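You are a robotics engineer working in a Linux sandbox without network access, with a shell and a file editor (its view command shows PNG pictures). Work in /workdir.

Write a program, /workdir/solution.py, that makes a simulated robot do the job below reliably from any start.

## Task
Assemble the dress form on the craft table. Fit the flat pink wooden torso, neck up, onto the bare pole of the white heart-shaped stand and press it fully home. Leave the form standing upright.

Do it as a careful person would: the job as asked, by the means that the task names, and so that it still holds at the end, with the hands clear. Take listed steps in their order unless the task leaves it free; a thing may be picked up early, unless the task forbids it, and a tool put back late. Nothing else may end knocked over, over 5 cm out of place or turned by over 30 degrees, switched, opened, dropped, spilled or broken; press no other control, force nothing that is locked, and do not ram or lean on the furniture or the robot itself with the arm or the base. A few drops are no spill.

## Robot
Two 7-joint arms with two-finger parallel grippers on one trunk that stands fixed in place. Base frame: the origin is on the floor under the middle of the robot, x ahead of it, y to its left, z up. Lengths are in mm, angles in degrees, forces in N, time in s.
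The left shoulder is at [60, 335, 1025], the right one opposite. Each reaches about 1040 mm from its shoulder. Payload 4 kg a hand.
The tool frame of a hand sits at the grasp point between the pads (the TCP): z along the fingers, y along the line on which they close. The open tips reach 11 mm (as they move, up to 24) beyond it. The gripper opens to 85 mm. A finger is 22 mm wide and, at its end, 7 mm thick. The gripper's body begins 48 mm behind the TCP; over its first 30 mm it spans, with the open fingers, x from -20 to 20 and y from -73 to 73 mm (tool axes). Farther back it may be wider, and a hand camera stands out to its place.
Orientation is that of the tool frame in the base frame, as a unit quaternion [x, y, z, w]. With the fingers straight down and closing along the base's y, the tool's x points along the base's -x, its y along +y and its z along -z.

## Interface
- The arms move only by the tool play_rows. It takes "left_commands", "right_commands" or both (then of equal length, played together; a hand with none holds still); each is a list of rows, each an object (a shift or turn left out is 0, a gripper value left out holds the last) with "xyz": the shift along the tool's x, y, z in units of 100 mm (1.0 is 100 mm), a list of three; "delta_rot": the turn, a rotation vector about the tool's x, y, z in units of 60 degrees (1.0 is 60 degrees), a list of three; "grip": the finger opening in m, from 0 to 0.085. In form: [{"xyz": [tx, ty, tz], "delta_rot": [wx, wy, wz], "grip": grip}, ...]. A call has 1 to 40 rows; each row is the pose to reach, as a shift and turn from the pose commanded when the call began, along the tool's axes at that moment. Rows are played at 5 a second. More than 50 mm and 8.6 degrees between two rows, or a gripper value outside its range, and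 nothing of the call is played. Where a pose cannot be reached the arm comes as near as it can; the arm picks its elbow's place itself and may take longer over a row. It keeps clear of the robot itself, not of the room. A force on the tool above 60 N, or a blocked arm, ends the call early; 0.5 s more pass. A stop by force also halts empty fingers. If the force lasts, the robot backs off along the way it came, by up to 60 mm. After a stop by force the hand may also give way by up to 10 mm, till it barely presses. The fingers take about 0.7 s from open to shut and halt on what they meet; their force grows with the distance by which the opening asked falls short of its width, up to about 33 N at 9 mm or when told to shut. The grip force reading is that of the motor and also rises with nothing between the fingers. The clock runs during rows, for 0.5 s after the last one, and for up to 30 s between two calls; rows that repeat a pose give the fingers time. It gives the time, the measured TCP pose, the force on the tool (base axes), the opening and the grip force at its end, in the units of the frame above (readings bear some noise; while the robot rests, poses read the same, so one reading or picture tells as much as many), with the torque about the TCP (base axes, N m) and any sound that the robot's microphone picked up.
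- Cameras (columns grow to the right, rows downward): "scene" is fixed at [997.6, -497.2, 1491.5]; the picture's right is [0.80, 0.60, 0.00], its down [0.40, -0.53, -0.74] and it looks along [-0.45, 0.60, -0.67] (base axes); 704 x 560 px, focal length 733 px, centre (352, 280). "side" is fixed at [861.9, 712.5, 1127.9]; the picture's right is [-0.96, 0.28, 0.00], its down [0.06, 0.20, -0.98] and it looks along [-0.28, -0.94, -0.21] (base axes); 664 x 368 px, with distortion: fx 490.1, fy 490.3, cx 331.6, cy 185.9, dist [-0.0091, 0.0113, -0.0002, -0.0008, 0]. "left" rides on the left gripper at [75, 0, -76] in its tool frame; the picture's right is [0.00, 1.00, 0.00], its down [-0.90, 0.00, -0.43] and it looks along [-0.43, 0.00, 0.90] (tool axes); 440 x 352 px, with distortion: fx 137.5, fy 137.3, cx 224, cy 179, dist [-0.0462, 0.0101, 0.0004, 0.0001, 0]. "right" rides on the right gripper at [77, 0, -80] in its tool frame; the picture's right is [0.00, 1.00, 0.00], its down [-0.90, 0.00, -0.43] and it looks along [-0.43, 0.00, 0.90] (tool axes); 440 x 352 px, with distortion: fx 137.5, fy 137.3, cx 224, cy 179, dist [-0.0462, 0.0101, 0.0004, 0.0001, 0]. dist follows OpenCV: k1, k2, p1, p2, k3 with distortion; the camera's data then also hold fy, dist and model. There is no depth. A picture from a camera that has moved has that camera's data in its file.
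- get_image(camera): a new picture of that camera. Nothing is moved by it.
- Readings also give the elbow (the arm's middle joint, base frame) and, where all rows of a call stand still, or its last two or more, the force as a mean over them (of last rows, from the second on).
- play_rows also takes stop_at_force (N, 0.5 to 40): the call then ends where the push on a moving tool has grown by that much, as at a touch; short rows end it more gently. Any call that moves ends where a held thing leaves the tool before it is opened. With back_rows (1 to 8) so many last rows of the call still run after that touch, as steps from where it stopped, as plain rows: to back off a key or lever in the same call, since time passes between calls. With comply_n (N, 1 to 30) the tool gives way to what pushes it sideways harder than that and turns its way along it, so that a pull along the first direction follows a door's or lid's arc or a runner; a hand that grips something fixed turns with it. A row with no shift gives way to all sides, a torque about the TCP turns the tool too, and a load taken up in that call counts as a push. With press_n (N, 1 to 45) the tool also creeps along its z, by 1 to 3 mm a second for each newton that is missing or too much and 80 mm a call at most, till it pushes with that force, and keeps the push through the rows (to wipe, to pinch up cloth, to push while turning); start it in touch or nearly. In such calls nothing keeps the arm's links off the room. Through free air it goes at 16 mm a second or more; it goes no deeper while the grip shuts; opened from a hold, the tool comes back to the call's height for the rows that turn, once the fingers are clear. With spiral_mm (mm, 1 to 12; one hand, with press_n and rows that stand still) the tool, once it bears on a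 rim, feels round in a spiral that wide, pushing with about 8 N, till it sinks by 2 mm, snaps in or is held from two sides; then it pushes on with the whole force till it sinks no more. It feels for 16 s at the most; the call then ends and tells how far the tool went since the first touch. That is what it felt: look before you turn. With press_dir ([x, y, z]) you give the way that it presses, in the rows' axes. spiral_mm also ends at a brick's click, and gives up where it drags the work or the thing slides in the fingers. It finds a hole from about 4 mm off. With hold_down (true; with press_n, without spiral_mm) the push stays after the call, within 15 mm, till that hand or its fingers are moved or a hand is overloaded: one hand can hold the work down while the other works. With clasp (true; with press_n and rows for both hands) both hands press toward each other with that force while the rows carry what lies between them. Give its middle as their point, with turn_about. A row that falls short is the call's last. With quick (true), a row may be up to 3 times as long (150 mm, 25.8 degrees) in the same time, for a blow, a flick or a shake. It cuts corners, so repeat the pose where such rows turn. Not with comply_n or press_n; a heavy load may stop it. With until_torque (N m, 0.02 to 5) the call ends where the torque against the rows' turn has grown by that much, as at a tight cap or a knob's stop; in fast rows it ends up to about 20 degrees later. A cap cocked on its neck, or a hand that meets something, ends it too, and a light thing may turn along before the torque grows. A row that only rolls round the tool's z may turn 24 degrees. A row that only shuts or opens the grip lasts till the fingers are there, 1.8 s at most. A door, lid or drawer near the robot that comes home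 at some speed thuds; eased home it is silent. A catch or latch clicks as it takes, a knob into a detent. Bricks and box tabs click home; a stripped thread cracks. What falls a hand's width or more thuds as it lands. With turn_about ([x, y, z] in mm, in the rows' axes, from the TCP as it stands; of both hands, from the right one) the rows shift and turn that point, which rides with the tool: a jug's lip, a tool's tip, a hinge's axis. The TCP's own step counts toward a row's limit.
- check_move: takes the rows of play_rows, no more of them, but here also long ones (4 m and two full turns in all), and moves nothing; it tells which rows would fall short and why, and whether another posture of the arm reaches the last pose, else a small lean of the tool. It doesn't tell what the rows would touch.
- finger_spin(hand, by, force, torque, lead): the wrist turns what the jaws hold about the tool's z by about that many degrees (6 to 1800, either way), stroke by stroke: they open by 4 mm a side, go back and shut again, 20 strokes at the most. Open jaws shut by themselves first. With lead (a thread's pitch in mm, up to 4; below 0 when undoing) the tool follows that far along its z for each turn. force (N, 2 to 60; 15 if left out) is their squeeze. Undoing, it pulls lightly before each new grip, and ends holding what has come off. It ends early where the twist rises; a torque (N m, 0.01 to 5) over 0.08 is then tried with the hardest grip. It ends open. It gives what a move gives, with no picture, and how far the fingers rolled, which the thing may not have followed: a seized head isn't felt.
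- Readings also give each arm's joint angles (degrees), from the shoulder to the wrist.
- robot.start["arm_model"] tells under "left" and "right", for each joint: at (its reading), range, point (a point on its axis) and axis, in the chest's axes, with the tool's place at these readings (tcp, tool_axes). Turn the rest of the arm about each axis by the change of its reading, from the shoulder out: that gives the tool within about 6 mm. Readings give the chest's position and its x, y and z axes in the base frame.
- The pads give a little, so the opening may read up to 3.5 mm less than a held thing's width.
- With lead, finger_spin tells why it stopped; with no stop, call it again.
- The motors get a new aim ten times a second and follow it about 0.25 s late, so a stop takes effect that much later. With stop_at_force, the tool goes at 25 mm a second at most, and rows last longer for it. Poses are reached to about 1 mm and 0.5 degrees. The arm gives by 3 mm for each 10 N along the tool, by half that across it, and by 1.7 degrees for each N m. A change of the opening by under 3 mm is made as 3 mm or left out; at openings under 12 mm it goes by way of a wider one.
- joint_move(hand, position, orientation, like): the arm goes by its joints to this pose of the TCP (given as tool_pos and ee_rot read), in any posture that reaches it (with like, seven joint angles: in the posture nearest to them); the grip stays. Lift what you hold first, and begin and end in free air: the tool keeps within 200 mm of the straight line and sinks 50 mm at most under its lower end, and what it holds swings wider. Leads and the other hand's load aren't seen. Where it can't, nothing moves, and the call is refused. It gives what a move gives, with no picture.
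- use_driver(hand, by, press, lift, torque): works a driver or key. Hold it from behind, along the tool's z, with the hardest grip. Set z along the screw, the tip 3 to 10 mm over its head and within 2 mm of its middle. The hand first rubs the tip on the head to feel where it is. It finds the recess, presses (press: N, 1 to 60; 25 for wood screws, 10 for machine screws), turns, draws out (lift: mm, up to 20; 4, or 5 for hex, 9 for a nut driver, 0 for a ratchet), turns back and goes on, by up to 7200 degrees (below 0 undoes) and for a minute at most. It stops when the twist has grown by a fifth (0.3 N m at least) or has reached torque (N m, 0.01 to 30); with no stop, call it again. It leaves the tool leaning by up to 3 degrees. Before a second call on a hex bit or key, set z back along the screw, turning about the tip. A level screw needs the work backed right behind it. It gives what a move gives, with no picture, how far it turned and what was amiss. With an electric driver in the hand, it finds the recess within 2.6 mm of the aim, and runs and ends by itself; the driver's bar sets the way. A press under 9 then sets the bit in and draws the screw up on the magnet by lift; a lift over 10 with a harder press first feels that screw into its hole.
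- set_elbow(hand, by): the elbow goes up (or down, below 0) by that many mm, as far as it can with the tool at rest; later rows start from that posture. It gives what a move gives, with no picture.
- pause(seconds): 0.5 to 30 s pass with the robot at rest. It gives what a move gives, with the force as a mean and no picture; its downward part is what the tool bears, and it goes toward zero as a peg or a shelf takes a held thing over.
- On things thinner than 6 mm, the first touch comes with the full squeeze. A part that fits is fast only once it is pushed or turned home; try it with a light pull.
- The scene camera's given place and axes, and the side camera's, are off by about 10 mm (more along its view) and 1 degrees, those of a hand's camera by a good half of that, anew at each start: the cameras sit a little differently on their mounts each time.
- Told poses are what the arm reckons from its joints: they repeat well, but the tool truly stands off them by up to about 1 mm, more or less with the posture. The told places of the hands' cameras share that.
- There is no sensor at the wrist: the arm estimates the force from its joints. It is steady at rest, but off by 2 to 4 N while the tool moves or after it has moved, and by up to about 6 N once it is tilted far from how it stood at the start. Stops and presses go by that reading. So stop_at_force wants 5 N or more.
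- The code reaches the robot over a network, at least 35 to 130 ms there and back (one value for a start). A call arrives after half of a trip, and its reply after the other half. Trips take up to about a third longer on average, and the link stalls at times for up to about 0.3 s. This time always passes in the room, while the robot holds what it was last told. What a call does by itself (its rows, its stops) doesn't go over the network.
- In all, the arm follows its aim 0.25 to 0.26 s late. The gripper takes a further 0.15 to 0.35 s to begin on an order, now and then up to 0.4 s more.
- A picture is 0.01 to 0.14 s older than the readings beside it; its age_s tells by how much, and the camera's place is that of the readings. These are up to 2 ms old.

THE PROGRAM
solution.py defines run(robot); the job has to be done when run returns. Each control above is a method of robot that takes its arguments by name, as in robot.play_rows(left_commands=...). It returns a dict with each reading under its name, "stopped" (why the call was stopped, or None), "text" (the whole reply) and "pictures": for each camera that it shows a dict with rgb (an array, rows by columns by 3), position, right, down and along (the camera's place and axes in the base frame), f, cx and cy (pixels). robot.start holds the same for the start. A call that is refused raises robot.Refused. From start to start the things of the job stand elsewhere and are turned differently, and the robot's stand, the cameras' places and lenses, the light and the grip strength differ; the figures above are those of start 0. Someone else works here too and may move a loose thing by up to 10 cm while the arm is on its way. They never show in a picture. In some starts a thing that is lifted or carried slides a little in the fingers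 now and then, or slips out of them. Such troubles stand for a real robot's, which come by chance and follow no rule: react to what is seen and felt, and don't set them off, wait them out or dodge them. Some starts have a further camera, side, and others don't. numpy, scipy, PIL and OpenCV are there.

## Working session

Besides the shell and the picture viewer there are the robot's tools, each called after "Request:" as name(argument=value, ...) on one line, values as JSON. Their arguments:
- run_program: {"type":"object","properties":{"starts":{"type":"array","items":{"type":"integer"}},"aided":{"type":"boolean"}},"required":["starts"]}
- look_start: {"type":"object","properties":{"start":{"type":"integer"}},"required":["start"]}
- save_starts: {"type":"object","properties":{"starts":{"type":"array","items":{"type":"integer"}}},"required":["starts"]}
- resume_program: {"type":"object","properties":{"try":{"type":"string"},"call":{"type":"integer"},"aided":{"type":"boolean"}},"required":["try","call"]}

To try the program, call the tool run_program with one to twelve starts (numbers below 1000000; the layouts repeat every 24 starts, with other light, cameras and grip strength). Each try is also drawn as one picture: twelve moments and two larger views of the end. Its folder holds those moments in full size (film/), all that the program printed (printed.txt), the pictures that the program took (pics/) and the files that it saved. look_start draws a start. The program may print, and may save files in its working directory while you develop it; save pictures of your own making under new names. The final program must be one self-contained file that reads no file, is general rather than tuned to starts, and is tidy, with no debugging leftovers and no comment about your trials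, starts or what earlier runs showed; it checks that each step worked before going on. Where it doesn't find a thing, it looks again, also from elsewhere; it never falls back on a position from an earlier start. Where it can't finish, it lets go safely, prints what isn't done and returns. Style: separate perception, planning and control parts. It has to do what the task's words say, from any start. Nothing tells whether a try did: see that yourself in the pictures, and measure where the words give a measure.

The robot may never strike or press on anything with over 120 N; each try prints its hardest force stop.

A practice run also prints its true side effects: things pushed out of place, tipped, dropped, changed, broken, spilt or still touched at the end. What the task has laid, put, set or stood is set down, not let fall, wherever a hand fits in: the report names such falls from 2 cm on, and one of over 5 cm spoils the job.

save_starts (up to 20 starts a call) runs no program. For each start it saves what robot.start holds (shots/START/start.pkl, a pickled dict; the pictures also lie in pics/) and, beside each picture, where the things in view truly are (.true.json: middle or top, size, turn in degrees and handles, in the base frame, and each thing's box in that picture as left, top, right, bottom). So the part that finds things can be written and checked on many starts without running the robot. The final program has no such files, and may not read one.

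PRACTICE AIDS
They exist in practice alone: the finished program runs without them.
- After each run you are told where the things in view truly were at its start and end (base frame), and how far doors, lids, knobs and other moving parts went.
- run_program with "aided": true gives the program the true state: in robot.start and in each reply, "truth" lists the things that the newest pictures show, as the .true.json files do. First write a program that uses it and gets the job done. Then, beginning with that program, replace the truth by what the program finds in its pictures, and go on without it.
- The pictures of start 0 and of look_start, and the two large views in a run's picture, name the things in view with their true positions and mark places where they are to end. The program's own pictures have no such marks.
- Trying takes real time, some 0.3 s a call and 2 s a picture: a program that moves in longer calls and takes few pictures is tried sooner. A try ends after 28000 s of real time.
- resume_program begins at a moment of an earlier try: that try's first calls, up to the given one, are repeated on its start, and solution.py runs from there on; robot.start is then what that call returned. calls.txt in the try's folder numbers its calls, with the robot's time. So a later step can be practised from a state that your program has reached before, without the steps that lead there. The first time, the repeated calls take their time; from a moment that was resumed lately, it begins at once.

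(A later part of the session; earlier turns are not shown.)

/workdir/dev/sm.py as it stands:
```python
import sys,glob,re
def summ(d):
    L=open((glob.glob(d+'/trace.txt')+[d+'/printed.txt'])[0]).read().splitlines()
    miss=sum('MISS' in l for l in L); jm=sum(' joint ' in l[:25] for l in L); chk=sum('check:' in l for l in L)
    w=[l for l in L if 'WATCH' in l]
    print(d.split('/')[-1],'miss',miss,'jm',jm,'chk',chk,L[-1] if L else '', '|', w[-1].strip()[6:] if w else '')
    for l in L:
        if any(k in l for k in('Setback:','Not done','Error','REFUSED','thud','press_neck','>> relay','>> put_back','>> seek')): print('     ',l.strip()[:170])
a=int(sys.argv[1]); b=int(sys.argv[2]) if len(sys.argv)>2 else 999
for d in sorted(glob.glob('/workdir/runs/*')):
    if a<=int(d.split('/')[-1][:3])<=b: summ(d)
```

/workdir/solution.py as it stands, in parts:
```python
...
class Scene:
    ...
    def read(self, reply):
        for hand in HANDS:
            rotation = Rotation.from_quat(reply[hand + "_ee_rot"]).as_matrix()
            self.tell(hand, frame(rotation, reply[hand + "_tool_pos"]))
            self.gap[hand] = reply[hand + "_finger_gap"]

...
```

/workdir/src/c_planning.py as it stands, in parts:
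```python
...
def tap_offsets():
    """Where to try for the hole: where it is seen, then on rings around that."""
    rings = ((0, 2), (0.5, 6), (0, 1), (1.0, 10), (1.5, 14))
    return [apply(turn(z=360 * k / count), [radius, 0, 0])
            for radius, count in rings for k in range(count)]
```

Request:
run_program(starts=[240,241,242,243,244,245,246,247,248,249,250,251])

```text
start 240: the program ran to its end; ended at 178 s after 166 calls; force stops 0; side effects: none; picture: runs/042_start240/film.png
truly, at the start (base frame, mm): heart-shaped stand middle [904.0, -16.0, 812.0], turned -126.0 degrees
truly, at the end (base frame, mm): heart-shaped stand middle [835.0, -91.0, 812.0], turned -116.0 degrees; pink torso middle [837.0, -92.0, 909.0], turned -142.0 degrees; white paper rose middle [1006.0, -81.0, 772.0], turned 135.0 degrees; white paper rose middle [1005.0, -129.0, 772.0], turned -127.0 degrees; green rose tray middle [1030.0, -105.0, 767.0], turned -90.0 degrees; white paper rose middle [1055.0, -81.0, 772.0], turned -171.0 degrees; white paper rose middle [1054.0, -129.0, 772.0], turned -9.0 degrees; small craft tongs middle [1082.0, -180.0, 766.0], turned 0.0 degrees; pink paper rose middle [1130.0, -80.0, 772.0], turned 18.0 degrees; pink paper rose middle [1130.0, -130.0, 772.0], turned -136.0 degrees; pink rose tray middle [1155.0, -105.0, 767.0], turned -90.0 degrees; pink paper rose middle [1179.0, -81.0, 772.0], turned -88.0 degrees; pearl-trimmed dress form middle [1183.0, 161.0, 872.0], turned -102.0 degrees; glue gun middle [1102.0, -280.0, 809.0], turned 180.0 degrees
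truly, parts that move: glue stick in the gun slides from 0 (shut) to 52 (open) mm: 0 at the start, 0 to 0 on the way, 0 at the end; glue gun trigger turns from 0 (shut) to 20 (open) degrees: -0 at the start, -0 to -0 on the way, -0 at the end; glue gun switch slides from 0 (shut) to 7 (open) mm: -0 at the start, -0 to -0 on the way, -0 at the end
Setback: the stand is not where it was
The dress form is assembled. misses 16

start 241: the program ran to its end; ended at 93 s after 74 calls; force stops 0; side effects: none; picture: runs/042_start241/film.png
truly, at the start (base frame, mm): heart-shaped stand middle [845.0, -83.0, 812.0], turned 59.0 degrees
truly, at the end (base frame, mm): heart-shaped stand middle [844.0, -83.0, 812.0], turned 59.0 degrees; pink torso middle [842.0, -82.0, 909.0], turned -142.0 degrees; white paper rose middle [1056.0, -31.0, 772.0], turned 135.0 degrees; white paper rose middle [1055.0, -78.0, 772.0], turned -127.0 degrees; green rose tray middle [1080.0, -55.0, 767.0], turned -90.0 degrees; white paper rose middle [1105.0, -30.0, 772.0], turned -171.0 degrees; white paper rose middle [1104.0, -79.0, 772.0], turned -9.0 degrees; small craft tongs middle [1132.0, -130.0, 766.0], turned 0.0 degrees; pink paper rose middle [1180.0, -30.0, 772.0], turned 18.0 degrees; pink paper rose middle [1180.0, -80.0, 772.0], turned -136.0 degrees
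truly, parts that move: glue stick in the gun slides from 0 (shut) to 52 (open) mm: 0 at the start, 0 to 0 on the way, 0 at the end; glue gun trigger turns from 0 (shut) to 20 (open) degrees: -0 at the start, -0 to -0 on the way, -0 at the end; glue gun switch slides from 0 (shut) to 7 (open) mm: -0 at the start, -0 to -0 on the way, -0 at the end
The dress form is assembled. misses 2

start 242: the program ran to its end; ended at 216 s after 164 calls; force stops 0; side effects: none; picture: runs/042_start242/film.png
truly, at the start (base frame, mm): heart-shaped stand middle [822.0, -244.0, 812.0], turned -95.0 degrees
truly, at the end (base frame, mm): heart-shaped stand middle [821.0, -244.0, 812.0], turned -95.0 degrees; pink torso middle [823.0, -244.0, 909.0], turned -143.0 degrees; white paper rose middle [1005.0, -128.0, 772.0], turned -127.0 degrees; white paper rose middle [1006.0, -81.0, 772.0], turned 135.0 degrees; green rose tray middle [1030.0, -105.0, 767.0], turned -90.0 degrees; white paper rose middle [1054.0, -129.0, 772.0], turned -9.0 degrees; white paper rose middle [1055.0, -80.0, 772.0], turned -171.0 degrees; small craft tongs middle [1082.0, -180.0, 766.0], turned 0.0 degrees; silicone mat middle [1095.0, -280.0, 761.0], turned -90.0 degrees; glue gun middle [1102.0, -280.0, 809.0], turned -180.0 degrees; pink paper rose middle [1130.0, -130.0, 772.0], turned -136.0 degrees; glue gun trigger middle [1123.0, -280.0, 795.0], turned to -0.0 degrees (shut 0.0, open 20.0); pink paper rose middle [1130.0, -80.0, 772.0], turned 18.0 degrees; glue gun switch middle [1144.0, -280.0, 859.0], slid to -0.0 (shut 0.0, open 7.0); pink rose tray middle [1155.0, -105.0, 767.0], turned -90.0 degrees; glue stick in the gun middle [1180.0, -280.0, 851.0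], slid to 0.0 (shut 0.0, open 52.0)
truly, parts that move: glue gun switch slides from 0 (shut) to 7 (open) mm: -0 at the start, -0 to -0 on the way, -0 at the end; glue gun trigger turns from 0 (shut) to 20 (open) degrees: -0 at the start, -0 to -0 on the way, -0 at the end; glue stick in the gun slides from 0 (shut) to 52 (open) mm: 0 at the start, 0 to 0 on the way, 0 at the end
Setback: the torso slipped out of the fingers
Setback: the torso slipped out of the fingers
The dress form is assembled. misses 1

start 243: the program ran to its end; ended at 84 s after 62 calls; force stops 0; side effects: none; picture: runs/042_start243/film.png
truly, at the start (base frame, mm): heart-shaped stand middle [833.0, -148.0, 812.0], turned -3.0 degrees
truly, at the end (base frame, mm): heart-shaped stand middle [832.0, -149.0, 812.0], turned -3.0 degrees; pink torso middle [832.0, -147.0, 909.0], turned -146.0 degrees; white paper rose middle [1056.0, -131.0, 772.0], turned 135.0 degrees; white paper rose middle [1055.0, -179.0, 772.0], turned -127.0 degrees; green rose tray middle [1080.0, -155.0, 767.0], turned -90.0 degrees; white paper rose middle [1105.0, -131.0, 772.0], turned -171.0 degrees; white paper rose middle [1104.0, -179.0, 772.0], turned -9.0 degrees; small craft tongs middle [1132.0, -230.0, 766.0], turned 0.0 degrees; pink paper rose middle [1180.0, -130.0, 772.0], turned 18.0 degrees; pink paper rose middle [1180.0, -180.0, 772.0], turned -136.0 degrees
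truly, parts that move: glue gun trigger turns from 0 (shut) to 20 (open) degrees: -0 at the start, -0 to -0 on the way, -0 at the end; glue gun switch slides from 0 (shut) to 7 (open) mm: -0 at the start, -0 to -0 on the way, -0 at the end; glue stick in the gun slides from 0 (shut) to 52 (open) mm: 0 at the start, 0 to 0 on the way, 0 at the end
The dress form is assembled. misses 0

start 244: the program ran to its end; ended at 89 s after 68 calls; force stops 0; side effects: none; picture: runs/042_start244/film.png
truly, at the start (base frame, mm): heart-shaped stand middle [934.0, -27.0, 812.0], turned -124.0 degrees; pink torso middle [823.0, 130.0, 766.0], turned -90.0 degrees
truly, at the end (base frame, mm): heart-shaped stand middle [933.0, -28.0, 812.0], turned -124.0 degrees; pink torso middle [935.0, -29.0, 909.0], turned -140.0 degrees; white paper rose middle [1056.0, -81.0, 772.0], turned 135.0 degrees; white paper rose middle [1055.0, -129.0, 772.0], turned -127.0 degrees; green rose tray middle [1080.0, -105.0, 767.0], turned -90.0 degrees; white paper rose middle [1105.0, -81.0, 772.0], turned -171.0 degrees; white paper rose middle [1104.0, -129.0, 772.0], turned -9.0 degrees; pink paper rose middle [1180.0, -80.0, 772.0], turned 18.0 degrees; small craft tongs middle [1132.0, -180.0, 766.0], turned 0.0 degrees; pearl-trimmed dress form middle [1233.0, 161.0, 872.0], turned -102.0 degrees; pink paper rose middle [1180.0, -130.0, 772.0], turned -136.0 degrees; pink rose tray middle [1205.0, -105.0, 767.0], turned -90.0 degrees; pink paper rose middle [1229.0, -81.0, 772.0], turned -88.0 degrees; peach-rose dress form middle [1211.0, 249.0, 779.0], turned -83.0 degrees; glue gun switch middle [1194.0, -280.0, 859.0], slid to -0.0 (shut 0.0, open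 7.0); glue gun middle [1152.0, -280.0, 809.0], turned 180.0 degrees
truly, parts that move: glue gun trigger turns from 0 (shut) to 20 (open) degrees: -0 at the start, -0 to -0 on the way, -0 at the end; glue gun switch slides from 0 (shut) to 7 (open) mm: -0 at the start, -0 to -0 on the way, -0 at the end
The dress form is assembled. misses 1

start 245: the program ran to its end; ended at 109 s after 81 calls; force stops 0; side effects: none; picture: runs/042_start245/film.png
truly, at the start (base frame, mm): heart-shaped stand middle [836.0, 4.0, 812.0], turned -118.0 degrees; pink torso middle [723.0, 80.0, 766.0], turned -90.0 degrees
truly, at the end (base frame, mm): heart-shaped stand middle [836.0, 3.0, 812.0], turned -118.0 degrees; pink torso middle [838.0, 2.0, 909.0], turned -137.0 degrees; white paper rose middle [956.0, -131.0, 772.0], turned 135.0 degrees; white paper rose middle [955.0, -179.0, 772.0], turned -127.0 degrees; white paper rose middle [1005.0, -130.0, 772.0], turned -171.0 degrees; green rose tray middle [980.0, -155.0, 767.0], turned -90.0 degrees; white paper rose middle [1004.0, -179.0, 772.0], turned -9.0 degrees; pearl-trimmed dress form middle [1133.0, 111.0, 872.0], turned -102.0 degrees; peach-rose dress form middle [1111.0, 199.0, 779.0], turned -83.0 degrees; small craft tongs middle [1032.0, -230.0, 766.0], turned 0.0 degrees; pink paper rose middle [1080.0, -130.0, 772.0], turned 18.0 degrees; kraft paper sheet middle [1146.0, 190.0, 761.0], its own corners [[936.0, 427.0, 760.0], [935.0, -62.0, 760.0], [1356.0, -62.0, 760.0], [1357.0, 426.0, 760.0]], 100% lying open; pink paper rose middle [1080.0, -180.0, 772.0], turned -136.0 degrees; pink rose tray middle [1105.0, -155.0, 767.0], turned -90.0 degrees; pink paper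 rose middle [1129.0, -131.0, 772.0], turned -88.0 degrees
truly, parts that move: glue gun switch slides from 0 (shut) to 7 (open) mm: -0 at the start, -0 to -0 on the way, -0 at the end; glue gun trigger turns from 0 (shut) to 20 (open) degrees: -0 at the start, -0 to -0 on the way, -0 at the end
Setback: the torso slipped out of the fingers
The dress form is assembled. misses 0

start 246: the program ran to its end; ended at 138 s after 119 calls; force stops 0; side effects: none; picture: runs/042_start246/film.png
truly, at the start (base frame, mm): heart-shaped stand middle [814.0, -28.0, 812.0], turned 94.0 degrees
truly, at the end (base frame, mm): heart-shaped stand middle [871.0, -5.0, 812.0], turned 93.0 degrees; pink torso middle [869.0, -5.0, 909.0], turned -138.0 degrees; white paper rose middle [1006.0, -81.0, 772.0], turned 135.0 degrees; white paper rose middle [1005.0, -129.0, 772.0], turned -127.0 degrees; green rose tray middle [1030.0, -105.0, 767.0], turned -90.0 degrees; white paper rose middle [1055.0, -81.0, 772.0], turned -171.0 degrees; white paper rose middle [1054.0, -129.0, 772.0], turned -9.0 degrees; pink paper rose middle [1130.0, -80.0, 772.0], turned 18.0 degrees; pearl-trimmed dress form middle [1183.0, 161.0, 872.0], turned -102.0 degrees; small craft tongs middle [1082.0, -180.0, 766.0], turned 0.0 degrees; pink paper rose middle [1130.0, -130.0, 772.0], turned -136.0 degrees; pink rose tray middle [1155.0, -105.0, 767.0], turned -90.0 degrees; peach-rose dress form middle [1161.0, 249.0, 779.0], turned -83.0 degrees; pink paper rose middle [1179.0, -81.0, 772.0], turned -88.0 degrees; glue gun middle [1102.0, -280.0, 809.0], turned 180.0 degrees; glue gun switch middle [1144.0, -280.0, 859.0], slid to -0.0 (shut 0.0, open 7.0)
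truly, parts that move: glue gun switch slides from 0 (shut) to 7 (open) mm: -0 at the start, -0 to -0 on the way, -0 at the end
Setback: the torso slipped out of the fingers
Setback: the stand is not where it was
The dress form is assembled. misses 5

start 247: the program ran to its end; ended at 108 s after 84 calls; force stops 0; side effects: none; picture: runs/042_start247/film.png
truly, at the start (base frame, mm): heart-shaped stand middle [918.0, -176.0, 812.0], turned -139.0 degrees
truly, at the end (base frame, mm): heart-shaped stand middle [917.0, -177.0, 812.0], turned -139.0 degrees; pink torso middle [919.0, -179.0, 909.0], turned -140.0 degrees; white paper rose middle [1006.0, -131.0, 772.0], turned 135.0 degrees; white paper rose middle [1005.0, -179.0, 772.0], turned -127.0 degrees; green rose tray middle [1030.0, -155.0, 767.0], turned -90.0 degrees; white paper rose middle [1055.0, -131.0, 772.0], turned -171.0 degrees; white paper rose middle [1054.0, -179.0, 772.0], turned -9.0 degrees; small craft tongs middle [1082.0, -230.0, 766.0], turned 0.0 degrees; pink paper rose middle [1130.0, -130.0, 772.0], turned 18.0 degrees; pink paper rose middle [1130.0, -180.0, 772.0], turned -136.0 degrees; pink rose tray middle [1155.0, -155.0, 767.0], turned -90.0 degrees; pink paper rose middle [1179.0, -131.0, 772.0], turned -88.0 degrees; glue gun switch middle [1144.0, -330.0, 859.0], slid to -0.0 (shut 0.0, open 7.0); glue gun middle [1102.0, -330.0, 809.0], turned 180.0 degrees; silicone mat middle [1095.0, -330.0, 761.0], turned -90.0 degrees; glue gun trigger middle [1122.0, -330.0, 795.0], turned to -0.0 degrees (shut 0.0, open 20.0)
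truly, parts that move: glue stick in the gun slides from 0 (shut) to 52 (open) mm: 0 at the start, 0 to 0 on the way, 0 at the end; glue gun switch slides from 0 (shut) to 7 (open) mm: -0 at the start, -0 to -0 on the way, -0 at the end; glue gun trigger turns from 0 (shut) to 20 (open) degrees: -0 at the start, -0 to -0 on the way, -0 at the end
The dress form is assembled. misses 4

start 248: the program ran to its end; ended at 100 s after 72 calls; force stops 0; side effects: none; picture: runs/042_start248/film.png
truly, at the start (base frame, mm): heart-shaped stand middle [721.0, -13.0, 812.0], turned -60.0 degrees
truly, at the end (base frame, mm): heart-shaped stand middle [752.0, -98.0, 812.0], turned -60.0 degrees; pink torso middle [754.0, -97.0, 909.0], turned -141.0 degrees; white paper rose middle [1006.0, -81.0, 772.0], turned 135.0 degrees; white paper rose middle [1005.0, -129.0, 772.0], turned -127.0 degrees; green rose tray middle [1030.0, -105.0, 767.0], turned -90.0 degrees; white paper rose middle [1055.0, -81.0, 772.0], turned -171.0 degrees; white paper rose middle [1054.0, -129.0, 772.0], turned -9.0 degrees; small craft tongs middle [1082.0, -180.0, 766.0], turned 0.0 degrees
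truly, parts that move: glue gun trigger turns from 0 (shut) to 20 (open) degrees: -0 at the start, -0 to -0 on the way, -0 at the end; glue gun switch slides from 0 (shut) to 7 (open) mm: -0 at the start, -0 to -0 on the way, -0 at the end
Setback: the stand is not where it was
The dress form is assembled. misses 0

start 249: the program ran to its end; ended at 95 s after 72 calls; force stops 0; side effects: none; picture: runs/042_start249/film.png
truly, at the start (base frame, mm): heart-shaped stand middle [866.0, -303.0, 812.0], turned 157.0 degrees
truly, at the end (base frame, mm): heart-shaped stand middle [853.0, -246.0, 812.0], turned 155.0 degrees; pink torso middle [852.0, -248.0, 909.0], turned -144.0 degrees; white paper rose middle [1005.0, -129.0, 772.0], turned -127.0 degrees; white paper rose middle [1006.0, -81.0, 772.0], turned 135.0 degrees; green rose tray middle [1030.0, -105.0, 767.0], turned -90.0 degrees; white paper rose middle [1054.0, -129.0, 772.0], turned -9.0 degrees; white paper rose middle [1055.0, -81.0, 772.0], turned -171.0 degrees; small craft tongs middle [1082.0, -180.0, 766.0], turned 0.0 degrees; silicone mat middle [1095.0, -280.0, 761.0], turned -90.0 degrees; glue gun middle [1102.0, -280.0, 809.0], turned 180.0 degrees; pink paper rose middle [1130.0, -130.0, 772.0], turned -136.0 degrees; glue gun trigger middle [1122.0, -280.0, 795.0], turned to -0.0 degrees (shut 0.0, open 20.0); pink paper rose middle [1130.0, -80.0, 772.0], turned 18.0 degrees; glue gun switch middle [1144.0, -280.0, 859.0], slid to -0.0 (shut 0.0, open 7.0); pink rose tray middle [1155.0, -105.0, 767.0], turned -90.0 degrees; glue stick in the gun middle [1180.0, -280.0, 851.0], slid to 0.0 (shut 0.0, open 52.0)
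truly, parts that move: glue gun trigger turns from 0 (shut) to 20 (open) degrees: -0 at the start, -0 to -0 on the way, -0 at the end; glue stick in the gun slides from 0 (shut) to 52 (open) mm: 0 at the start, 0 to 0 on the way, 0 at the end; glue gun switch slides from 0 (shut) to 7 (open) mm: -0 at the start, -0 to -0 on the way, -0 at the end
Setback: the stand is not where it was
The dress form is assembled. misses 0

start 250: the program ran to its end; ended at 93 s after 67 calls; force stops 0; side effects: none; picture: runs/042_start250/film.png
truly, at the start (base frame, mm): heart-shaped stand middle [832.0, -318.0, 812.0], turned -21.0 degrees; pink torso middle [723.0, 80.0, 766.0], turned -90.0 degrees
truly, at the end (base frame, mm): heart-shaped stand middle [832.0, -319.0, 812.0], turned -21.0 degrees; pink torso middle [833.0, -317.0, 909.0], turned -148.0 degrees; white paper rose middle [955.0, -179.0, 772.0], turned -127.0 degrees; white paper rose middle [956.0, -131.0, 772.0], turned 135.0 degrees; green rose tray middle [980.0, -155.0, 767.0], turned -90.0 degrees; white paper rose middle [1004.0, -179.0, 772.0], turned -9.0 degrees; white paper rose middle [1005.0, -130.0, 772.0], turned -171.0 degrees; small craft tongs middle [1032.0, -230.0, 766.0], turned 0.0 degrees; silicone mat middle [1045.0, -330.0, 761.0], turned -90.0 degrees; glue gun middle [1052.0, -330.0, 809.0], turned 180.0 degrees; pink paper rose middle [1080.0, -180.0, 772.0], turned -136.0 degrees; glue gun trigger middle [1072.0, -330.0, 795.0], turned to -0.0 degrees (shut 0.0, open 20.0); glue gun switch middle [1094.0, -330.0, 859.0], slid to -0.0 (shut 0.0, open 7.0); pink paper rose middle [1080.0, -130.0, 772.0], turned 18.0 degrees; pink rose tray middle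 [1105.0, -155.0, 767.0], turned -90.0 degrees; glue stick in the gun middle [1130.0, -330.0, 851.0], slid to 0.0 (shut 0.0, open 52.0)
truly, parts that move: glue gun trigger turns from 0 (shut) to 20 (open) degrees: -0 at the start, -0 to -0 on the way, -0 at the end; glue stick in the gun slides from 0 (shut) to 52 (open) mm: 0 at the start, 0 to 0 on the way, 0 at the end; glue gun switch slides from 0 (shut) to 7 (open) mm: -0 at the start, -0 to -0 on the way, -0 at the end
The dress form is assembled. misses 1

start 251: the program ran to its end; ended at 85 s after 63 calls; force stops 0; side effects: none; picture: runs/042_start251/film.png
truly, at the start (base frame, mm): heart-shaped stand middle [833.0, -75.0, 812.0], turned 27.0 degrees
truly, at the end (base frame, mm): heart-shaped stand middle [832.0, -76.0, 812.0], turned 27.0 degrees; pink torso middle [831.0, -74.0, 909.0], turned -141.0 degrees; white paper rose middle [1056.0, -81.0, 772.0], turned 135.0 degrees; white paper rose middle [1055.0, -129.0, 772.0], turned -127.0 degrees; green rose tray middle [1080.0, -105.0, 767.0], turned -90.0 degrees; white paper rose middle [1105.0, -81.0, 772.0], turned -171.0 degrees; white paper rose middle [1104.0, -129.0, 772.0], turned -9.0 degrees; small craft tongs middle [1132.0, -180.0, 766.0], turned 0.0 degrees; pink paper rose middle [1180.0, -80.0, 772.0], turned 18.0 degrees
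truly, parts that move: glue gun trigger turns from 0 (shut) to 20 (open) degrees: -0 at the start, -0 to -0 on the way, -0 at the end; glue gun switch slides from 0 (shut) to 7 (open) mm: -0 at the start, -0 to -0 on the way, -0 at the end
The dress form is assembled. misses 0
```

```bash
cd /workdir && python dev/sm.py 42 | grep -v Setback; grep -E "WATCH|MISS|>> (present|thread|press)|Setback" runs/042_start240/trace.txt | cut -c1-130 | head -60; python - <<'E'
import glob,collections
c=collections.Counter()
for d in sorted(glob.glob('runs/*/trace.txt')):
    if int(d[5:8])>=26: c[sum('MISS' in l for l in open(d))]+=1
print(sorted(c.items()))
E
```

```text
042_start240 miss 16 jm 0 chk 0 END t 177.8 calls 166 | off [ 0.65 -0.83 -9.03] in torso xz [0.02 1.09] grasp [-3.74 75.08] dip 27.0
042_start241 miss 2 jm 0 chk 0 END t 92.7 calls 74 | off [  0.27  -0.28 -10.02] in torso xz [0.06 0.38] grasp [-2.93 75.18] dip 25.4
042_start242 miss 1 jm 0 chk 0 END t 215.5 calls 164 | off [ 0.37  0.11 -8.93] in torso xz [0.37 0.11] grasp [-2.93 75.18] dip 25.1
      #37 t56.5 play_ right x19 [778.5, -64.7, 965.5] F [-1.3, -1.9, 0.8] gap 0.0 26.3 q [-30, 85, -82, 94, -20, -19, -37] thud stopped in row 10 (right hand): the held thing l
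042_start243 miss 0 jm 0 chk 0 END t 84.1 calls 62 | off [-0.29 -0.06 -9.1 ] in torso xz [-0.32 -0.11] grasp [ 0.87 80.47] dip 34.7
042_start244 miss 1 jm 0 chk 0 END t 89.0 calls 68 | off [-0.84 -0.1  -9.06] in torso xz [-0.66 -0.42] grasp [-2.53 73.76] dip 26.0
042_start245 miss 0 jm 0 chk 0 END t 108.8 calls 81 | off [ 0.27 -0.46 -9.23] in torso xz [-0.12  0.52] grasp [-2.24 75.09] dip 27.3
042_start246 miss 5 jm 0 chk 0 END t 137.6 calls 119 | off [-0.35  0.2  -9.64] in torso xz [-0.12 -0.38] grasp [-1.5 76. ] dip 25.6
042_start247 miss 4 jm 0 chk 0 END t 107.6 calls 84 | off [-0.43  0.24 -8.95] in torso xz [-0.16 -0.43] grasp [-4.88 74.35] dip 25.3
042_start248 miss 0 jm 0 chk 0 END t 99.8 calls 72 | off [-0.19  0.18 -9.  ] in torso xz [ 0.03 -0.24] grasp [-1.68 75.63] dip 25.7
042_start249 miss 0 jm 0 chk 0 END t 95.5 calls 72 | off [-0.16  0.39 -9.05] in torso xz [ 0.11 -0.39] grasp [-5.67 75.11] dip 25.5
042_start250 miss 1 jm 0 chk 0 END t 92.6 calls 67 | off [ 0.37 -0.16 -8.85] in torso xz [0.27 0.31] grasp [-5.42 72.87] dip 25.4
042_start251 miss 0 jm 0 chk 0 END t 85.3 calls 63 | off [ 0.36  0.24 -8.6 ] in torso xz [0.32 0.  ] grasp [-3.82 76.9 ] dip 24.9
>> present [] t45.6
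>> thread [np.float64(40.54844899849853)] t61.9
Setback: the stand is not where it was
>> present [] t61.9
>> thread [np.float64(37.41616887583875)] t73.8
      WATCH off [ 3.32  0.33 23.77] in torso xz [3.91 1.54] grasp [-2.92 74.88] dip 27.4
      WATCH off [ 0.26 -0.93  6.31] in torso xz [-0.41  0.89] grasp [-3.6  75.11] dip 27.1
      MISS [-0.   -0.09 -1.84] aimed [0. 0. 0.]
      WATCH off [-0.21  0.07  5.43] in torso xz [-0.09 -0.18] grasp [-3.31 75.07] dip 27.2
      MISS [ 0.41 -0.07 -1.6 ] aimed [0. 0. 0.]
      WATCH off [ 0.65 -0.23  4.98] in torso xz [0.36 0.61] grasp [-3.47 75.16] dip 27.1
      MISS [ 0.82 -0.3  -1.91] aimed [0.4 0.3 0. ]
      WATCH off [ 0.64 -0.46  4.91] in torso xz [0.21 0.78] grasp [-3.43 75.1 ] dip 27.0
      MISS [ 0.67  0.86 -1.58] aimed [-0.06  0.5   0.  ]
      WATCH off [0.41 0.41 5.02] in torso xz [ 0.59 -0.07] grasp [-3.37 75.28] dip 27.1
      MISS [-0.91  0.57 -1.87] aimed [-0.46  0.19  0.  ]
      WATCH off [-1.12  0.07  5.04] in torso xz [-0.88 -0.73] grasp [-3.4  75.09] dip 27.1
      MISS [-0.23 -0.33 -1.63] aimed [-0.4 -0.3  0. ]
      WATCH off [ 0.12 -0.8   4.72] in torso xz [-0.43  0.71] grasp [-3.71 75.34] dip 27.0
      MISS [-0.1  -0.05 -1.39] aimed [ 0.06 -0.5   0.  ]
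      WATCH off [-0.18 -0.25  4.67] in torso xz [-0.3   0.06] grasp [-3.67 75.02] dip 26.9
      MISS [ 0.8  -0.42 -1.37] aimed [ 0.46 -0.19  0.  ]
      WATCH off [ 0.43 -0.15  5.34] in torso xz [0.28 0.39] grasp [-3.55 75.18] dip 27.0
      MISS [ 0.4   0.15 -1.54] aimed [0. 0. 0.]
      WATCH off [ 0.8  -0.33  5.27] in torso xz [0.44 0.72] grasp [-3.74 75.07] dip 26.9
      MISS [ 0.65  0.66 -1.53] aimed [0.79 0.61 0.  ]
      WATCH off [-0.05  0.98  5.06] in torso xz [ 0.57 -0.81] grasp [-3.73 75.24] dip 27.0
      MISS [ 0.28  0.84 -1.77] aimed [0.29 0.96 0.  ]
      WATCH off [-0.36  0.66  4.93] in torso xz [ 0.13 -0.74] grasp [-3.68 75.27] dip 27.0
      MISS [-0.03  1.79 -1.59] aimed [-0.33  0.94  0.  ]
      WATCH off [-0.22  2.37  5.22] in torso xz [ 1.27 -2.02] grasp [-3.63 75.18] dip 27.1
      MISS [-0.85  0.01 -1.53] aimed [-0.82  0.57  0.  ]
      WATCH off [-1.16 -0.79  5.2 ] in torso xz [-1.42 -0.07] grasp [-3.47 75.09] dip 27.2
      MISS [-0.42 -0.34 -1.23] aimed [-1.   -0.02  0.  ]
      WATCH off [-0.79  0.4   4.93] in torso xz [-0.41 -0.79] grasp [-3.75 75.15] dip 27.1
      MISS [-0.41 -0.55 -1.56] aimed [-0.79 -0.61  0.  ]
      WATCH off [-0.72 -0.54  4.62] in torso xz [-0.89 -0.02] grasp [-3.6  75.05] dip 27.1
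      MISS [-0.5  -0.43 -1.53] aimed [-0.29 -0.96  0.  ]
      WATCH off [-0.73 -0.67  4.82] in torso xz [-0.98  0.08] grasp [-3.6  75.06] dip 27.1
      WATCH off [ 0.65 -0.83 -9.03] in torso xz [0.02 1.09] grasp [-3.74 75.08] dip 27.0
>> press ['right', 20.0] t162.9
[(0, 59), (1, 21), (2, 7), (4, 7), (5, 1), (6, 4), (14, 1), (16, 1)]
```

```bash
cd /workdir && sed -i 's/(1.0, 10), (1.5, 14))/(1.0, 10), (1.5, 14), (2.0, 18))/' src/c_planning.py && rm -rf src_v7 && cp -r src src_v7 && dev/build.sh final && cp solution.py solution_v7.py && awk 'length>100' solution.py; grep -nE "print\(|open\(|pickle|truth|EXPERIMENT|trace|import " solution.py; python -m pyflakes solution.py 2>&1 | head; python - <<'E'
import ast,re
s=open('/workdir/solution.py').read(); t=ast.parse(s)
names=[n.name for n in ast.walk(t) if isinstance(n,(ast.FunctionDef,ast.ClassDef))]+[x.id for n in ast.walk(t) if isinstance(n,ast.Assign) for g in n.targets for x in ast.walk(g) if isinstance(x,ast.Name) and x.id.isupper()]
print('unused:',[n for n in set(names) if len(re.findall(r'\b%s\b'%n,s))<2])
E
grep -n "#" solution.py | cut -c1-130
```

```text
1611 solution.py
12:import contextlib
13:import copy
14:import itertools
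15:from collections import deque, namedtuple
17:import cv2
18:import numpy as np
19:from scipy.interpolate import CubicSpline
20:from scipy.ndimage import gaussian_filter1d
21:from scipy.spatial.transform import Rotation
1589:                print("Setback:", setback)
1610:    print("The dress form is assembled." if done else
python3.13: No module named pyflakes
unused: []
33:# ------------------------------------------------------------------ geometry
93:# -------------------------------------------------------------------- shapes
112:# The torso's origin is the mouth of its hole, y runs to the neck, z through its faces.
124:STANCES = (shift(z=TORSO.high),                             # resting on a face,
125:           shift(z=22.6) @ turn(x=2.7) @ turn(y=90),        # on a hip and a shoulder,
126:           turn(x=90))                                      # or on its bottom
128:# The stand's origin is on the table under its pole, y runs to the heart's notch.
135:SEATED = shift(z=POLE_TOP - HOLE_DEPTH) @ turn(x=90)        # the torso in the stand's frame
182:# ---------------------------------------------------------------- perception
185:WORK_ZONE = ((540, 1100), (-620, 520))      # the table within reach of either arm
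186:FARTHEST_TOUCH = 1000.0                     # the x up to which a fingertip can work on it
216:        self.pink = np.log(smooth + 10) @ [1, -2, 1]    # white, brown and wood are below zero
505:        self.on_wood = False        # whether the torso was seen on bare wood where it now is
690:# ------------------------------------------------------------------ planning
692:# A way to hold the torso: where the pads lie, what they span, how wide they are on
693:# their way there, and how far the torso may then sit off its planned pose.
757:        self.inland = None      # an x at which the torso is known to lie safely on the table
1069:# ------------------------------------------------------------------- control
1080:        self.aim = dict(self.scene.told)        # the commanded poses, which rows start from
1081:        self.hold = None                        # how the torso is held, if it is
1218:# ---------------------------------------------------------------------- task
1230:        self.dip = None             # how steeply the hand that fits the torso is to hold it
1251:    # Getting the torso into the hand that fits it
1272:        former, rig.hold = rig.hold, None       # the other hand may lose it to this one
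1340:            self.search_places.rotate(-1)       # it may look different from elsewhere
1403:    # Fitting it
1534:    # The whole job
```

Request:
run_program(starts=[252,253,254,255,256,257,258,259,260,261,262,263])

```text
start 252: the program ran to its end; ended at 157 s after 133 calls; force stops 0; side effects: none; picture: runs/043_start252/film.png
truly, at the start (base frame, mm): heart-shaped stand middle [883.0, -84.0, 812.0], turned -84.0 degrees
truly, at the end (base frame, mm): heart-shaped stand middle [860.0, -136.0, 812.0], turned -84.0 degrees; pink torso middle [863.0, -136.0, 909.0], turned -136.0 degrees; white paper rose middle [1006.0, -81.0, 772.0], turned 135.0 degrees; white paper rose middle [1005.0, -128.0, 772.0], turned -127.0 degrees; green rose tray middle [1030.0, -105.0, 767.0], turned -90.0 degrees; white paper rose middle [1055.0, -80.0, 772.0], turned -171.0 degrees; white paper rose middle [1054.0, -129.0, 772.0], turned -9.0 degrees; small craft tongs middle [1082.0, -180.0, 766.0], turned 0.0 degrees; pink paper rose middle [1130.0, -80.0, 772.0], turned 18.0 degrees; pink paper rose middle [1130.0, -130.0, 772.0], turned -136.0 degrees; pink rose tray middle [1155.0, -105.0, 767.0], turned -90.0 degrees; silicone mat middle [1095.0, -280.0, 761.0], turned -90.0 degrees; glue gun middle [1102.0, -280.0, 809.0], turned -180.0 degrees; pink paper rose middle [1179.0, -81.0, 772.0], turned -88.0 degrees; glue gun trigger middle [1123.0, -280.0, 795.0], turned to -0.0 degrees (shut 0.0, open 20.0); glue stick in the gun middle [1180.0, -280.0, 851.0], slid to 0.0 (shut 0.0, open 52.0)
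truly, parts that move: glue stick in the gun slides from 0 (shut) to 52 (open) mm: 0 at the start, 0 to 0 on the way, 0 at the end; glue gun switch slides from 0 (shut) to 7 (open) mm: -0 at the start, -0 to -0 on the way, -0 at the end; glue gun trigger turns from 0 (shut) to 20 (open) degrees: -0 at the start, -0 to -0 on the way, -0 at the end
Setback: the torso slipped out of the fingers
Setback: the torso slipped out of the fingers
Setback: the torso slipped out of the fingers
Setback: the stand is not where it was
The dress form is assembled.

start 253: the program ran to its end; ended at 94 s after 67 calls; force stops 0; side effects: none; picture: runs/043_start253/film.png
truly, at the start (base frame, mm): heart-shaped stand middle [782.0, 27.0, 812.0], turned -98.0 degrees
truly, at the end (base frame, mm): heart-shaped stand middle [781.0, 27.0, 812.0], turned -98.0 degrees; pink torso middle [783.0, 27.0, 909.0], turned -133.0 degrees; white paper rose middle [956.0, -81.0, 772.0], turned 135.0 degrees; white paper rose middle [955.0, -129.0, 772.0], turned -127.0 degrees; green rose tray middle [980.0, -105.0, 767.0], turned -90.0 degrees; white paper rose middle [1005.0, -80.0, 772.0], turned -171.0 degrees; white paper rose middle [1004.0, -129.0, 772.0], turned -9.0 degrees; small craft tongs middle [1032.0, -180.0, 766.0], turned 0.0 degrees; pearl-trimmed dress form middle [1133.0, 161.0, 872.0], turned -102.0 degrees; pink paper rose middle [1080.0, -80.0, 772.0], turned 18.0 degrees
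truly, parts that move: glue gun trigger turns from 0 (shut) to 20 (open) degrees: -0 at the start, -0 to -0 on the way, -0 at the end
The dress form is assembled.

start 254: the program ran to its end; ended at 85 s after 62 calls; force stops 0; side effects: none; picture: runs/043_start254/film.png
truly, at the start (base frame, mm): heart-shaped stand middle [839.0, -320.0, 812.0], turned 81.0 degrees
truly, at the end (base frame, mm): heart-shaped stand middle [839.0, -320.0, 812.0], turned 81.0 degrees; pink torso middle [837.0, -319.0, 909.0], turned -149.0 degrees; white paper rose middle [1055.0, -129.0, 772.0], turned -127.0 degrees; white paper rose middle [1056.0, -81.0, 772.0], turned 135.0 degrees; green rose tray middle [1080.0, -105.0, 767.0], turned -90.0 degrees; white paper rose middle [1104.0, -129.0, 772.0], turned -9.0 degrees; small craft tongs middle [1132.0, -180.0, 766.0], turned 0.0 degrees; white paper rose middle [1105.0, -81.0, 772.0], turned -171.0 degrees; silicone mat middle [1145.0, -280.0, 761.0], turned -90.0 degrees; glue gun middle [1152.0, -280.0, 809.0], turned 180.0 degrees; glue gun trigger middle [1172.0, -280.0, 795.0], turned to -0.0 degrees (shut 0.0, open 20.0); glue gun switch middle [1194.0, -280.0, 859.0], slid to -0.0 (shut 0.0, open 7.0); pink paper rose middle [1180.0, -130.0, 772.0], turned -136.0 degrees
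truly, parts that move: glue gun switch slides from 0 (shut) to 7 (open) mm: -0 at the start, -0 to -0 on the way, -0 at the end; glue gun trigger turns from 0 (shut) to 20 (open) degrees: -0 at the start, -0 to -0 on the way, -0 at the end; heat tool switch slides from 0 (shut) to 7 (open) mm: 0 at the start, 0 to 0 on the way, 0 at the end; glue stick in the gun slides from 0 (shut) to 52 (open) mm: 0 at the start, 0 to 0 on the way, 0 at the end
The dress form is assembled.

start 255: the program ran to its end; ended at 87 s after 63 calls; force stops 0; side effects: none; picture: runs/043_start255/film.png
truly, at the start (base frame, mm): heart-shaped stand middle [955.0, -233.0, 812.0], turned 53.0 degrees
truly, at the end (base frame, mm): heart-shaped stand middle [953.0, -233.0, 812.0], turned 53.0 degrees; pink torso middle [951.0, -231.0, 909.0], turned -143.0 degrees; white paper rose middle [1056.0, -81.0, 772.0], turned 135.0 degrees; white paper rose middle [1055.0, -129.0, 772.0], turned -127.0 degrees; green rose tray middle [1080.0, -105.0, 767.0], turned -90.0 degrees; white paper rose middle [1105.0, -81.0, 772.0], turned -171.0 degrees; white paper rose middle [1104.0, -129.0, 772.0], turned -9.0 degrees; small craft tongs middle [1132.0, -180.0, 766.0], turned 0.0 degrees; glue gun middle [1152.0, -280.0, 809.0], turned 180.0 degrees; pink paper rose middle [1180.0, -80.0, 772.0], turned 18.0 degrees; pink paper rose middle [1180.0, -130.0, 772.0], turned -136.0 degrees; glue gun trigger middle [1172.0, -280.0, 795.0], turned to -0.0 degrees (shut 0.0, open 20.0); silicone mat middle [1145.0, -280.0, 761.0], turned -90.0 degrees; pink rose tray middle [1205.0, -105.0, 767.0], turned -90.0 degrees; glue stick in the gun middle [1230.0, -280.0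, 851.0], slid to 0.0 (shut 0.0, open 52.0); pink paper rose middle [1229.0, -81.0, 772.0], turned -88.0 degrees
truly, parts that move: glue stick in the gun slides from 0 (shut) to 52 (open) mm: 0 at the start, 0 to 0 on the way, 0 at the end; glue gun trigger turns from 0 (shut) to 20 (open) degrees: -0 at the start, -0 to -0 on the way, -0 at the end; heat tool switch slides from 0 (shut) to 7 (open) mm: 0 at the start, 0 to 0 on the way, 0 at the end
The dress form is assembled.

start 256: the program ran to its end; ended at 99 s after 77 calls; force stops 0; side effects: none; picture: runs/043_start256/film.png
truly, at the start (base frame, mm): heart-shaped stand middle [775.0, -100.0, 812.0], turned -117.0 degrees
truly, at the end (base frame, mm): heart-shaped stand middle [769.0, -159.0, 812.0], turned -117.0 degrees; pink torso middle [771.0, -160.0, 909.0], turned -146.0 degrees; white paper rose middle [1005.0, -79.0, 772.0], turned -127.0 degrees; white paper rose middle [1006.0, -31.0, 772.0], turned 135.0 degrees; green rose tray middle [1030.0, -55.0, 767.0], turned -90.0 degrees; white paper rose middle [1054.0, -79.0, 772.0], turned -9.0 degrees; white paper rose middle [1055.0, -31.0, 772.0], turned -171.0 degrees; small craft tongs middle [1082.0, -130.0, 766.0], turned 0.0 degrees; pink paper rose middle [1130.0, -80.0, 772.0], turned -136.0 degrees; silicone mat middle [1095.0, -230.0, 761.0], turned -90.0 degrees; pink paper rose middle [1130.0, -30.0, 772.0], turned 18.0 degrees
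truly, parts that move: glue stick in the gun slides from 0 (shut) to 52 (open) mm: 0 at the start, 0 to 0 on the way, 0 at the end; glue gun trigger turns from 0 (shut) to 20 (open) degrees: -0 at the start, -0 to -0 on the way, -0 at the end
Setback: the stand is not where it was
The dress form is assembled.

start 257: the program ran to its end; ended at 109 s after 83 calls; force stops 0; side effects: none; picture: runs/043_start257/film.png
truly, at the start (base frame, mm): heart-shaped stand middle [873.0, 5.0, 812.0], turned 103.0 degrees
truly, at the end (base frame, mm): heart-shaped stand middle [872.0, 4.0, 812.0], turned 103.0 degrees; pink torso middle [870.0, 3.0, 909.0], turned -137.0 degrees; white paper rose middle [956.0, -81.0, 772.0], turned 135.0 degrees; white paper rose middle [1005.0, -80.0, 772.0], turned -171.0 degrees; white paper rose middle [955.0, -129.0, 772.0], turned -127.0 degrees; green rose tray middle [980.0, -105.0, 767.0], turned -90.0 degrees; white paper rose middle [1004.0, -129.0, 772.0], turned -9.0 degrees; pearl-trimmed dress form middle [1133.0, 161.0, 872.0], turned -102.0 degrees; pink paper rose middle [1080.0, -80.0, 772.0], turned 18.0 degrees; small craft tongs middle [1032.0, -180.0, 766.0], turned 0.0 degrees; pink paper rose middle [1080.0, -130.0, 772.0], turned -136.0 degrees; peach-rose dress form middle [1111.0, 249.0, 779.0], turned -83.0 degrees; pink rose tray middle [1105.0, -105.0, 767.0], turned -90.0 degrees; pink paper rose middle [1129.0, -81.0, 772.0], turned -88.0 degrees; kraft paper sheet middle [1146.0, 240.0, 761.0], its own corners [[936.0, 477.0, 760.0], [935.0, -12.0, 760.0], [1356.0, -12.0, 760.0], [1357.0, 476.0, 760.0]], 100% lying open; glue gun switch middle [1094.0, -280.0, 859.0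], slid to -0.0 (shut 0.0, open 7.0)
truly, parts that move: glue gun trigger turns from 0 (shut) to 20 (open) degrees: -0 at the start, -0 to -0 on the way, -0 at the end; glue gun switch slides from 0 (shut) to 7 (open) mm: -0 at the start, -0 to -0 on the way, -0 at the end
The dress form is assembled.

start 258: the program ran to its end; ended at 86 s after 62 calls; force stops 0; side effects: none; picture: runs/043_start258/film.png
truly, at the start (base frame, mm): heart-shaped stand middle [766.0, -76.0, 812.0], turned 69.0 degrees
truly, at the end (base frame, mm): heart-shaped stand middle [764.0, -78.0, 812.0], turned 69.0 degrees; pink torso middle [762.0, -77.0, 909.0], turned -140.0 degrees; white paper rose middle [1006.0, -81.0, 772.0], turned 135.0 degrees; white paper rose middle [1005.0, -129.0, 772.0], turned -127.0 degrees; green rose tray middle [1030.0, -105.0, 767.0], turned -90.0 degrees; white paper rose middle [1055.0, -81.0, 772.0], turned -171.0 degrees; white paper rose middle [1054.0, -129.0, 772.0], turned -9.0 degrees; small craft tongs middle [1082.0, -180.0, 766.0], turned 0.0 degrees
truly, parts that move: glue gun trigger turns from 0 (shut) to 20 (open) degrees: -0 at the start, -0 to -0 on the way, -0 at the end; glue gun switch slides from 0 (shut) to 7 (open) mm: -0 at the start, -0 to -0 on the way, -0 at the end
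The dress form is assembled.

start 259: the program ran to its end; ended at 114 s after 90 calls; force stops 0; side effects: none; picture: runs/043_start259/film.png
truly, at the start (base frame, mm): heart-shaped stand middle [953.0, -230.0, 812.0], turned -86.0 degrees
truly, at the end (base frame, mm): heart-shaped stand middle [951.0, -232.0, 812.0], turned -86.0 degrees; pink torso middle [953.0, -232.0, 909.0], turned -143.0 degrees; white paper rose middle [1005.0, -79.0, 772.0], turned -127.0 degrees; white paper rose middle [1006.0, -31.0, 772.0], turned 135.0 degrees; green rose tray middle [1030.0, -55.0, 767.0], turned -90.0 degrees; white paper rose middle [1054.0, -79.0, 772.0], turned -9.0 degrees; white paper rose middle [1055.0, -31.0, 772.0], turned -171.0 degrees; small craft tongs middle [1082.0, -130.0, 766.0], turned 0.0 degrees; pink paper rose middle [1130.0, -80.0, 772.0], turned -136.0 degrees; glue gun middle [1102.0, -230.0, 809.0], turned 180.0 degrees; glue gun switch middle [1144.0, -230.0, 859.0], slid to -0.0 (shut 0.0, open 7.0); pink paper rose middle [1130.0, -30.0, 772.0], turned 18.0 degrees; silicone mat middle [1095.0, -230.0, 761.0], turned -90.0 degrees; glue gun trigger middle [1122.0, -230.0, 795.0], turned to -0.0 degrees (shut 0.0, open 20.0); pink rose tray middle [1155.0, -55.0, 767.0], turned -90.0 degrees; glue stick in the gun middle [1180.0, -230.0, 851.0], slid to 0.0 (shut 0.0, open 52.0)
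truly, parts that move: glue gun switch slides from 0 (shut) to 7 (open) mm: -0 at the start, -0 to -0 on the way, -0 at the end; glue gun trigger turns from 0 (shut) to 20 (open) degrees: -0 at the start, -0 to -0 on the way, -0 at the end; glue stick in the gun slides from 0 (shut) to 52 (open) mm: 0 at the start, 0 to 0 on the way, 0 at the end; heat tool switch slides from 0 (shut) to 7 (open) mm: 0 at the start, 0 to 0 on the way, 0 at the end
The dress form is assembled.

start 260: the program ran to its end; ended at 86 s after 63 calls; force stops 0; side effects: none; picture: runs/043_start260/film.png
truly, at the start (base frame, mm): heart-shaped stand middle [909.0, -190.0, 812.0], turned -166.0 degrees
truly, at the end (base frame, mm): heart-shaped stand middle [908.0, -190.0, 812.0], turned -166.0 degrees; pink torso middle [909.0, -192.0, 909.0], turned -140.0 degrees; white paper rose middle [1006.0, -81.0, 772.0], turned 135.0 degrees; white paper rose middle [1005.0, -128.0, 772.0], turned -127.0 degrees; green rose tray middle [1030.0, -105.0, 767.0], turned -90.0 degrees; white paper rose middle [1054.0, -129.0, 772.0], turned -9.0 degrees; white paper rose middle [1055.0, -80.0, 772.0], turned -171.0 degrees; small craft tongs middle [1082.0, -180.0, 766.0], turned 0.0 degrees; pink paper rose middle [1130.0, -80.0, 772.0], turned 18.0 degrees; pink paper rose middle [1130.0, -130.0, 772.0], turned -136.0 degrees; silicone mat middle [1095.0, -280.0, 761.0], turned -90.0 degrees; glue gun middle [1102.0, -280.0, 809.0], turned -180.0 degrees; pink rose tray middle [1155.0, -105.0, 767.0], turned -90.0 degrees; glue gun trigger middle [1123.0, -280.0, 795.0], turned to -0.0 degrees (shut 0.0, open 20.0); glue gun switch middle [1144.0, -280.0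, 859.0], slid to -0.0 (shut 0.0, open 7.0); pink paper rose middle [1179.0, -81.0, 772.0], turned -88.0 degrees
truly, parts that move: glue gun trigger turns from 0 (shut) to 20 (open) degrees: -0 at the start, -0 to -0 on the way, -0 at the end; glue stick in the gun slides from 0 (shut) to 52 (open) mm: 0 at the start, 0 to 0 on the way, 0 at the end; glue gun switch slides from 0 (shut) to 7 (open) mm: -0 at the start, -0 to -0 on the way, -0 at the end
The dress form is assembled.

start 261: the program ran to its end; ended at 90 s after 67 calls; force stops 0; side effects: none; picture: runs/043_start261/film.png
truly, at the start (base frame, mm): heart-shaped stand middle [908.0, 56.0, 812.0], turned -12.0 degrees
truly, at the end (base frame, mm): heart-shaped stand middle [907.0, 54.0, 812.0], turned -12.0 degrees; pink torso middle [907.0, 57.0, 909.0], turned -135.0 degrees; white paper rose middle [1006.0, -81.0, 772.0], turned 135.0 degrees; white paper rose middle [1005.0, -129.0, 772.0], turned -127.0 degrees; white paper rose middle [1055.0, -81.0, 772.0], turned -171.0 degrees; green rose tray middle [1030.0, -105.0, 767.0], turned -90.0 degrees; pearl-trimmed dress form middle [1183.0, 161.0, 872.0], turned -102.0 degrees; white paper rose middle [1054.0, -129.0, 772.0], turned -9.0 degrees; peach-rose dress form middle [1161.0, 249.0, 779.0], turned -83.0 degrees; pink paper rose middle [1130.0, -80.0, 772.0], turned 18.0 degrees; small craft tongs middle [1082.0, -180.0, 766.0], turned 0.0 degrees; kraft paper sheet middle [1196.0, 240.0, 761.0], its own corners [[986.0, 477.0, 760.0], [985.0, -12.0, 760.0], [1406.0, -12.0, 760.0], [1407.0, 476.0, 760.0]], 100% lying open; pink paper rose middle [1130.0, -130.0, 772.0], turned -136.0 degrees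; pink rose tray middle [1155.0, -105.0, 767.0], turned -90.0 degrees; pink paper rose middle [1179.0, -81.0, 772.0], turned -88.0 degrees; glue gun middle [1102.0, -280.0, 809.0], turned 180.0 degrees
truly, parts that move: glue gun trigger turns from 0 (shut) to 20 (open) degrees: -0 at the start, -0 to -0 on the way, -0 at the end
The dress form is assembled.

start 262: the program ran to its end; ended at 130 s after 104 calls; force stops 0; side effects: none; picture: runs/043_start262/film.png
truly, at the start (base frame, mm): heart-shaped stand middle [773.0, -220.0, 812.0], turned 90.0 degrees
truly, at the end (base frame, mm): heart-shaped stand middle [772.0, -221.0, 812.0], turned 90.0 degrees; pink torso middle [770.0, -221.0, 909.0], turned -151.0 degrees; white paper rose middle [1005.0, -129.0, 772.0], turned -127.0 degrees; white paper rose middle [1006.0, -81.0, 772.0], turned 135.0 degrees; green rose tray middle [1030.0, -105.0, 767.0], turned -90.0 degrees; white paper rose middle [1054.0, -129.0, 772.0], turned -9.0 degrees; white paper rose middle [1055.0, -81.0, 772.0], turned -171.0 degrees; small craft tongs middle [1082.0, -180.0, 766.0], turned 0.0 degrees; silicone mat middle [1095.0, -280.0, 761.0], turned -90.0 degrees; pink paper rose middle [1130.0, -130.0, 772.0], turned -136.0 degrees; pink paper rose middle [1130.0, -80.0, 772.0], turned 18.0 degrees; glue gun middle [1102.0, -280.0, 809.0], turned 180.0 degrees
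truly, parts that move: glue stick in the gun slides from 0 (shut) to 52 (open) mm: 0 at the start, 0 to 0 on the way, 0 at the end; glue gun switch slides from 0 (shut) to 7 (open) mm: -0 at the start, -0 to -0 on the way, -0 at the end; glue gun trigger turns from 0 (shut) to 20 (open) degrees: -0 at the start, -0 to -0 on the way, -0 at the end
The dress form is assembled.

start 263: the program ran to its end; ended at 83 s after 62 calls; force stops 0; side effects: none; picture: runs/043_start263/film.png
truly, at the start (base frame, mm): heart-shaped stand middle [798.0, 10.0, 812.0], turned -98.0 degrees
truly, at the end (base frame, mm): heart-shaped stand middle [797.0, 9.0, 812.0], turned -98.0 degrees; pink torso middle [799.0, 9.0, 909.0], turned -135.0 degrees; white paper rose middle [1006.0, -31.0, 772.0], turned 135.0 degrees; white paper rose middle [1005.0, -79.0, 772.0], turned -127.0 degrees; green rose tray middle [1030.0, -55.0, 767.0], turned -90.0 degrees; white paper rose middle [1055.0, -31.0, 772.0], turned -171.0 degrees; white paper rose middle [1054.0, -79.0, 772.0], turned -9.0 degrees; small craft tongs middle [1082.0, -130.0, 766.0], turned 0.0 degrees; pink paper rose middle [1130.0, -30.0, 772.0], turned 18.0 degrees
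truly, parts that move: glue gun switch slides from 0 (shut) to 7 (open) mm: -0 at the start, -0 to -0 on the way, -0 at the end; glue gun trigger turns from 0 (shut) to 20 (open) degrees: -0 at the start, -0 to -0 on the way, -0 at the end
The dress form is assembled.
```

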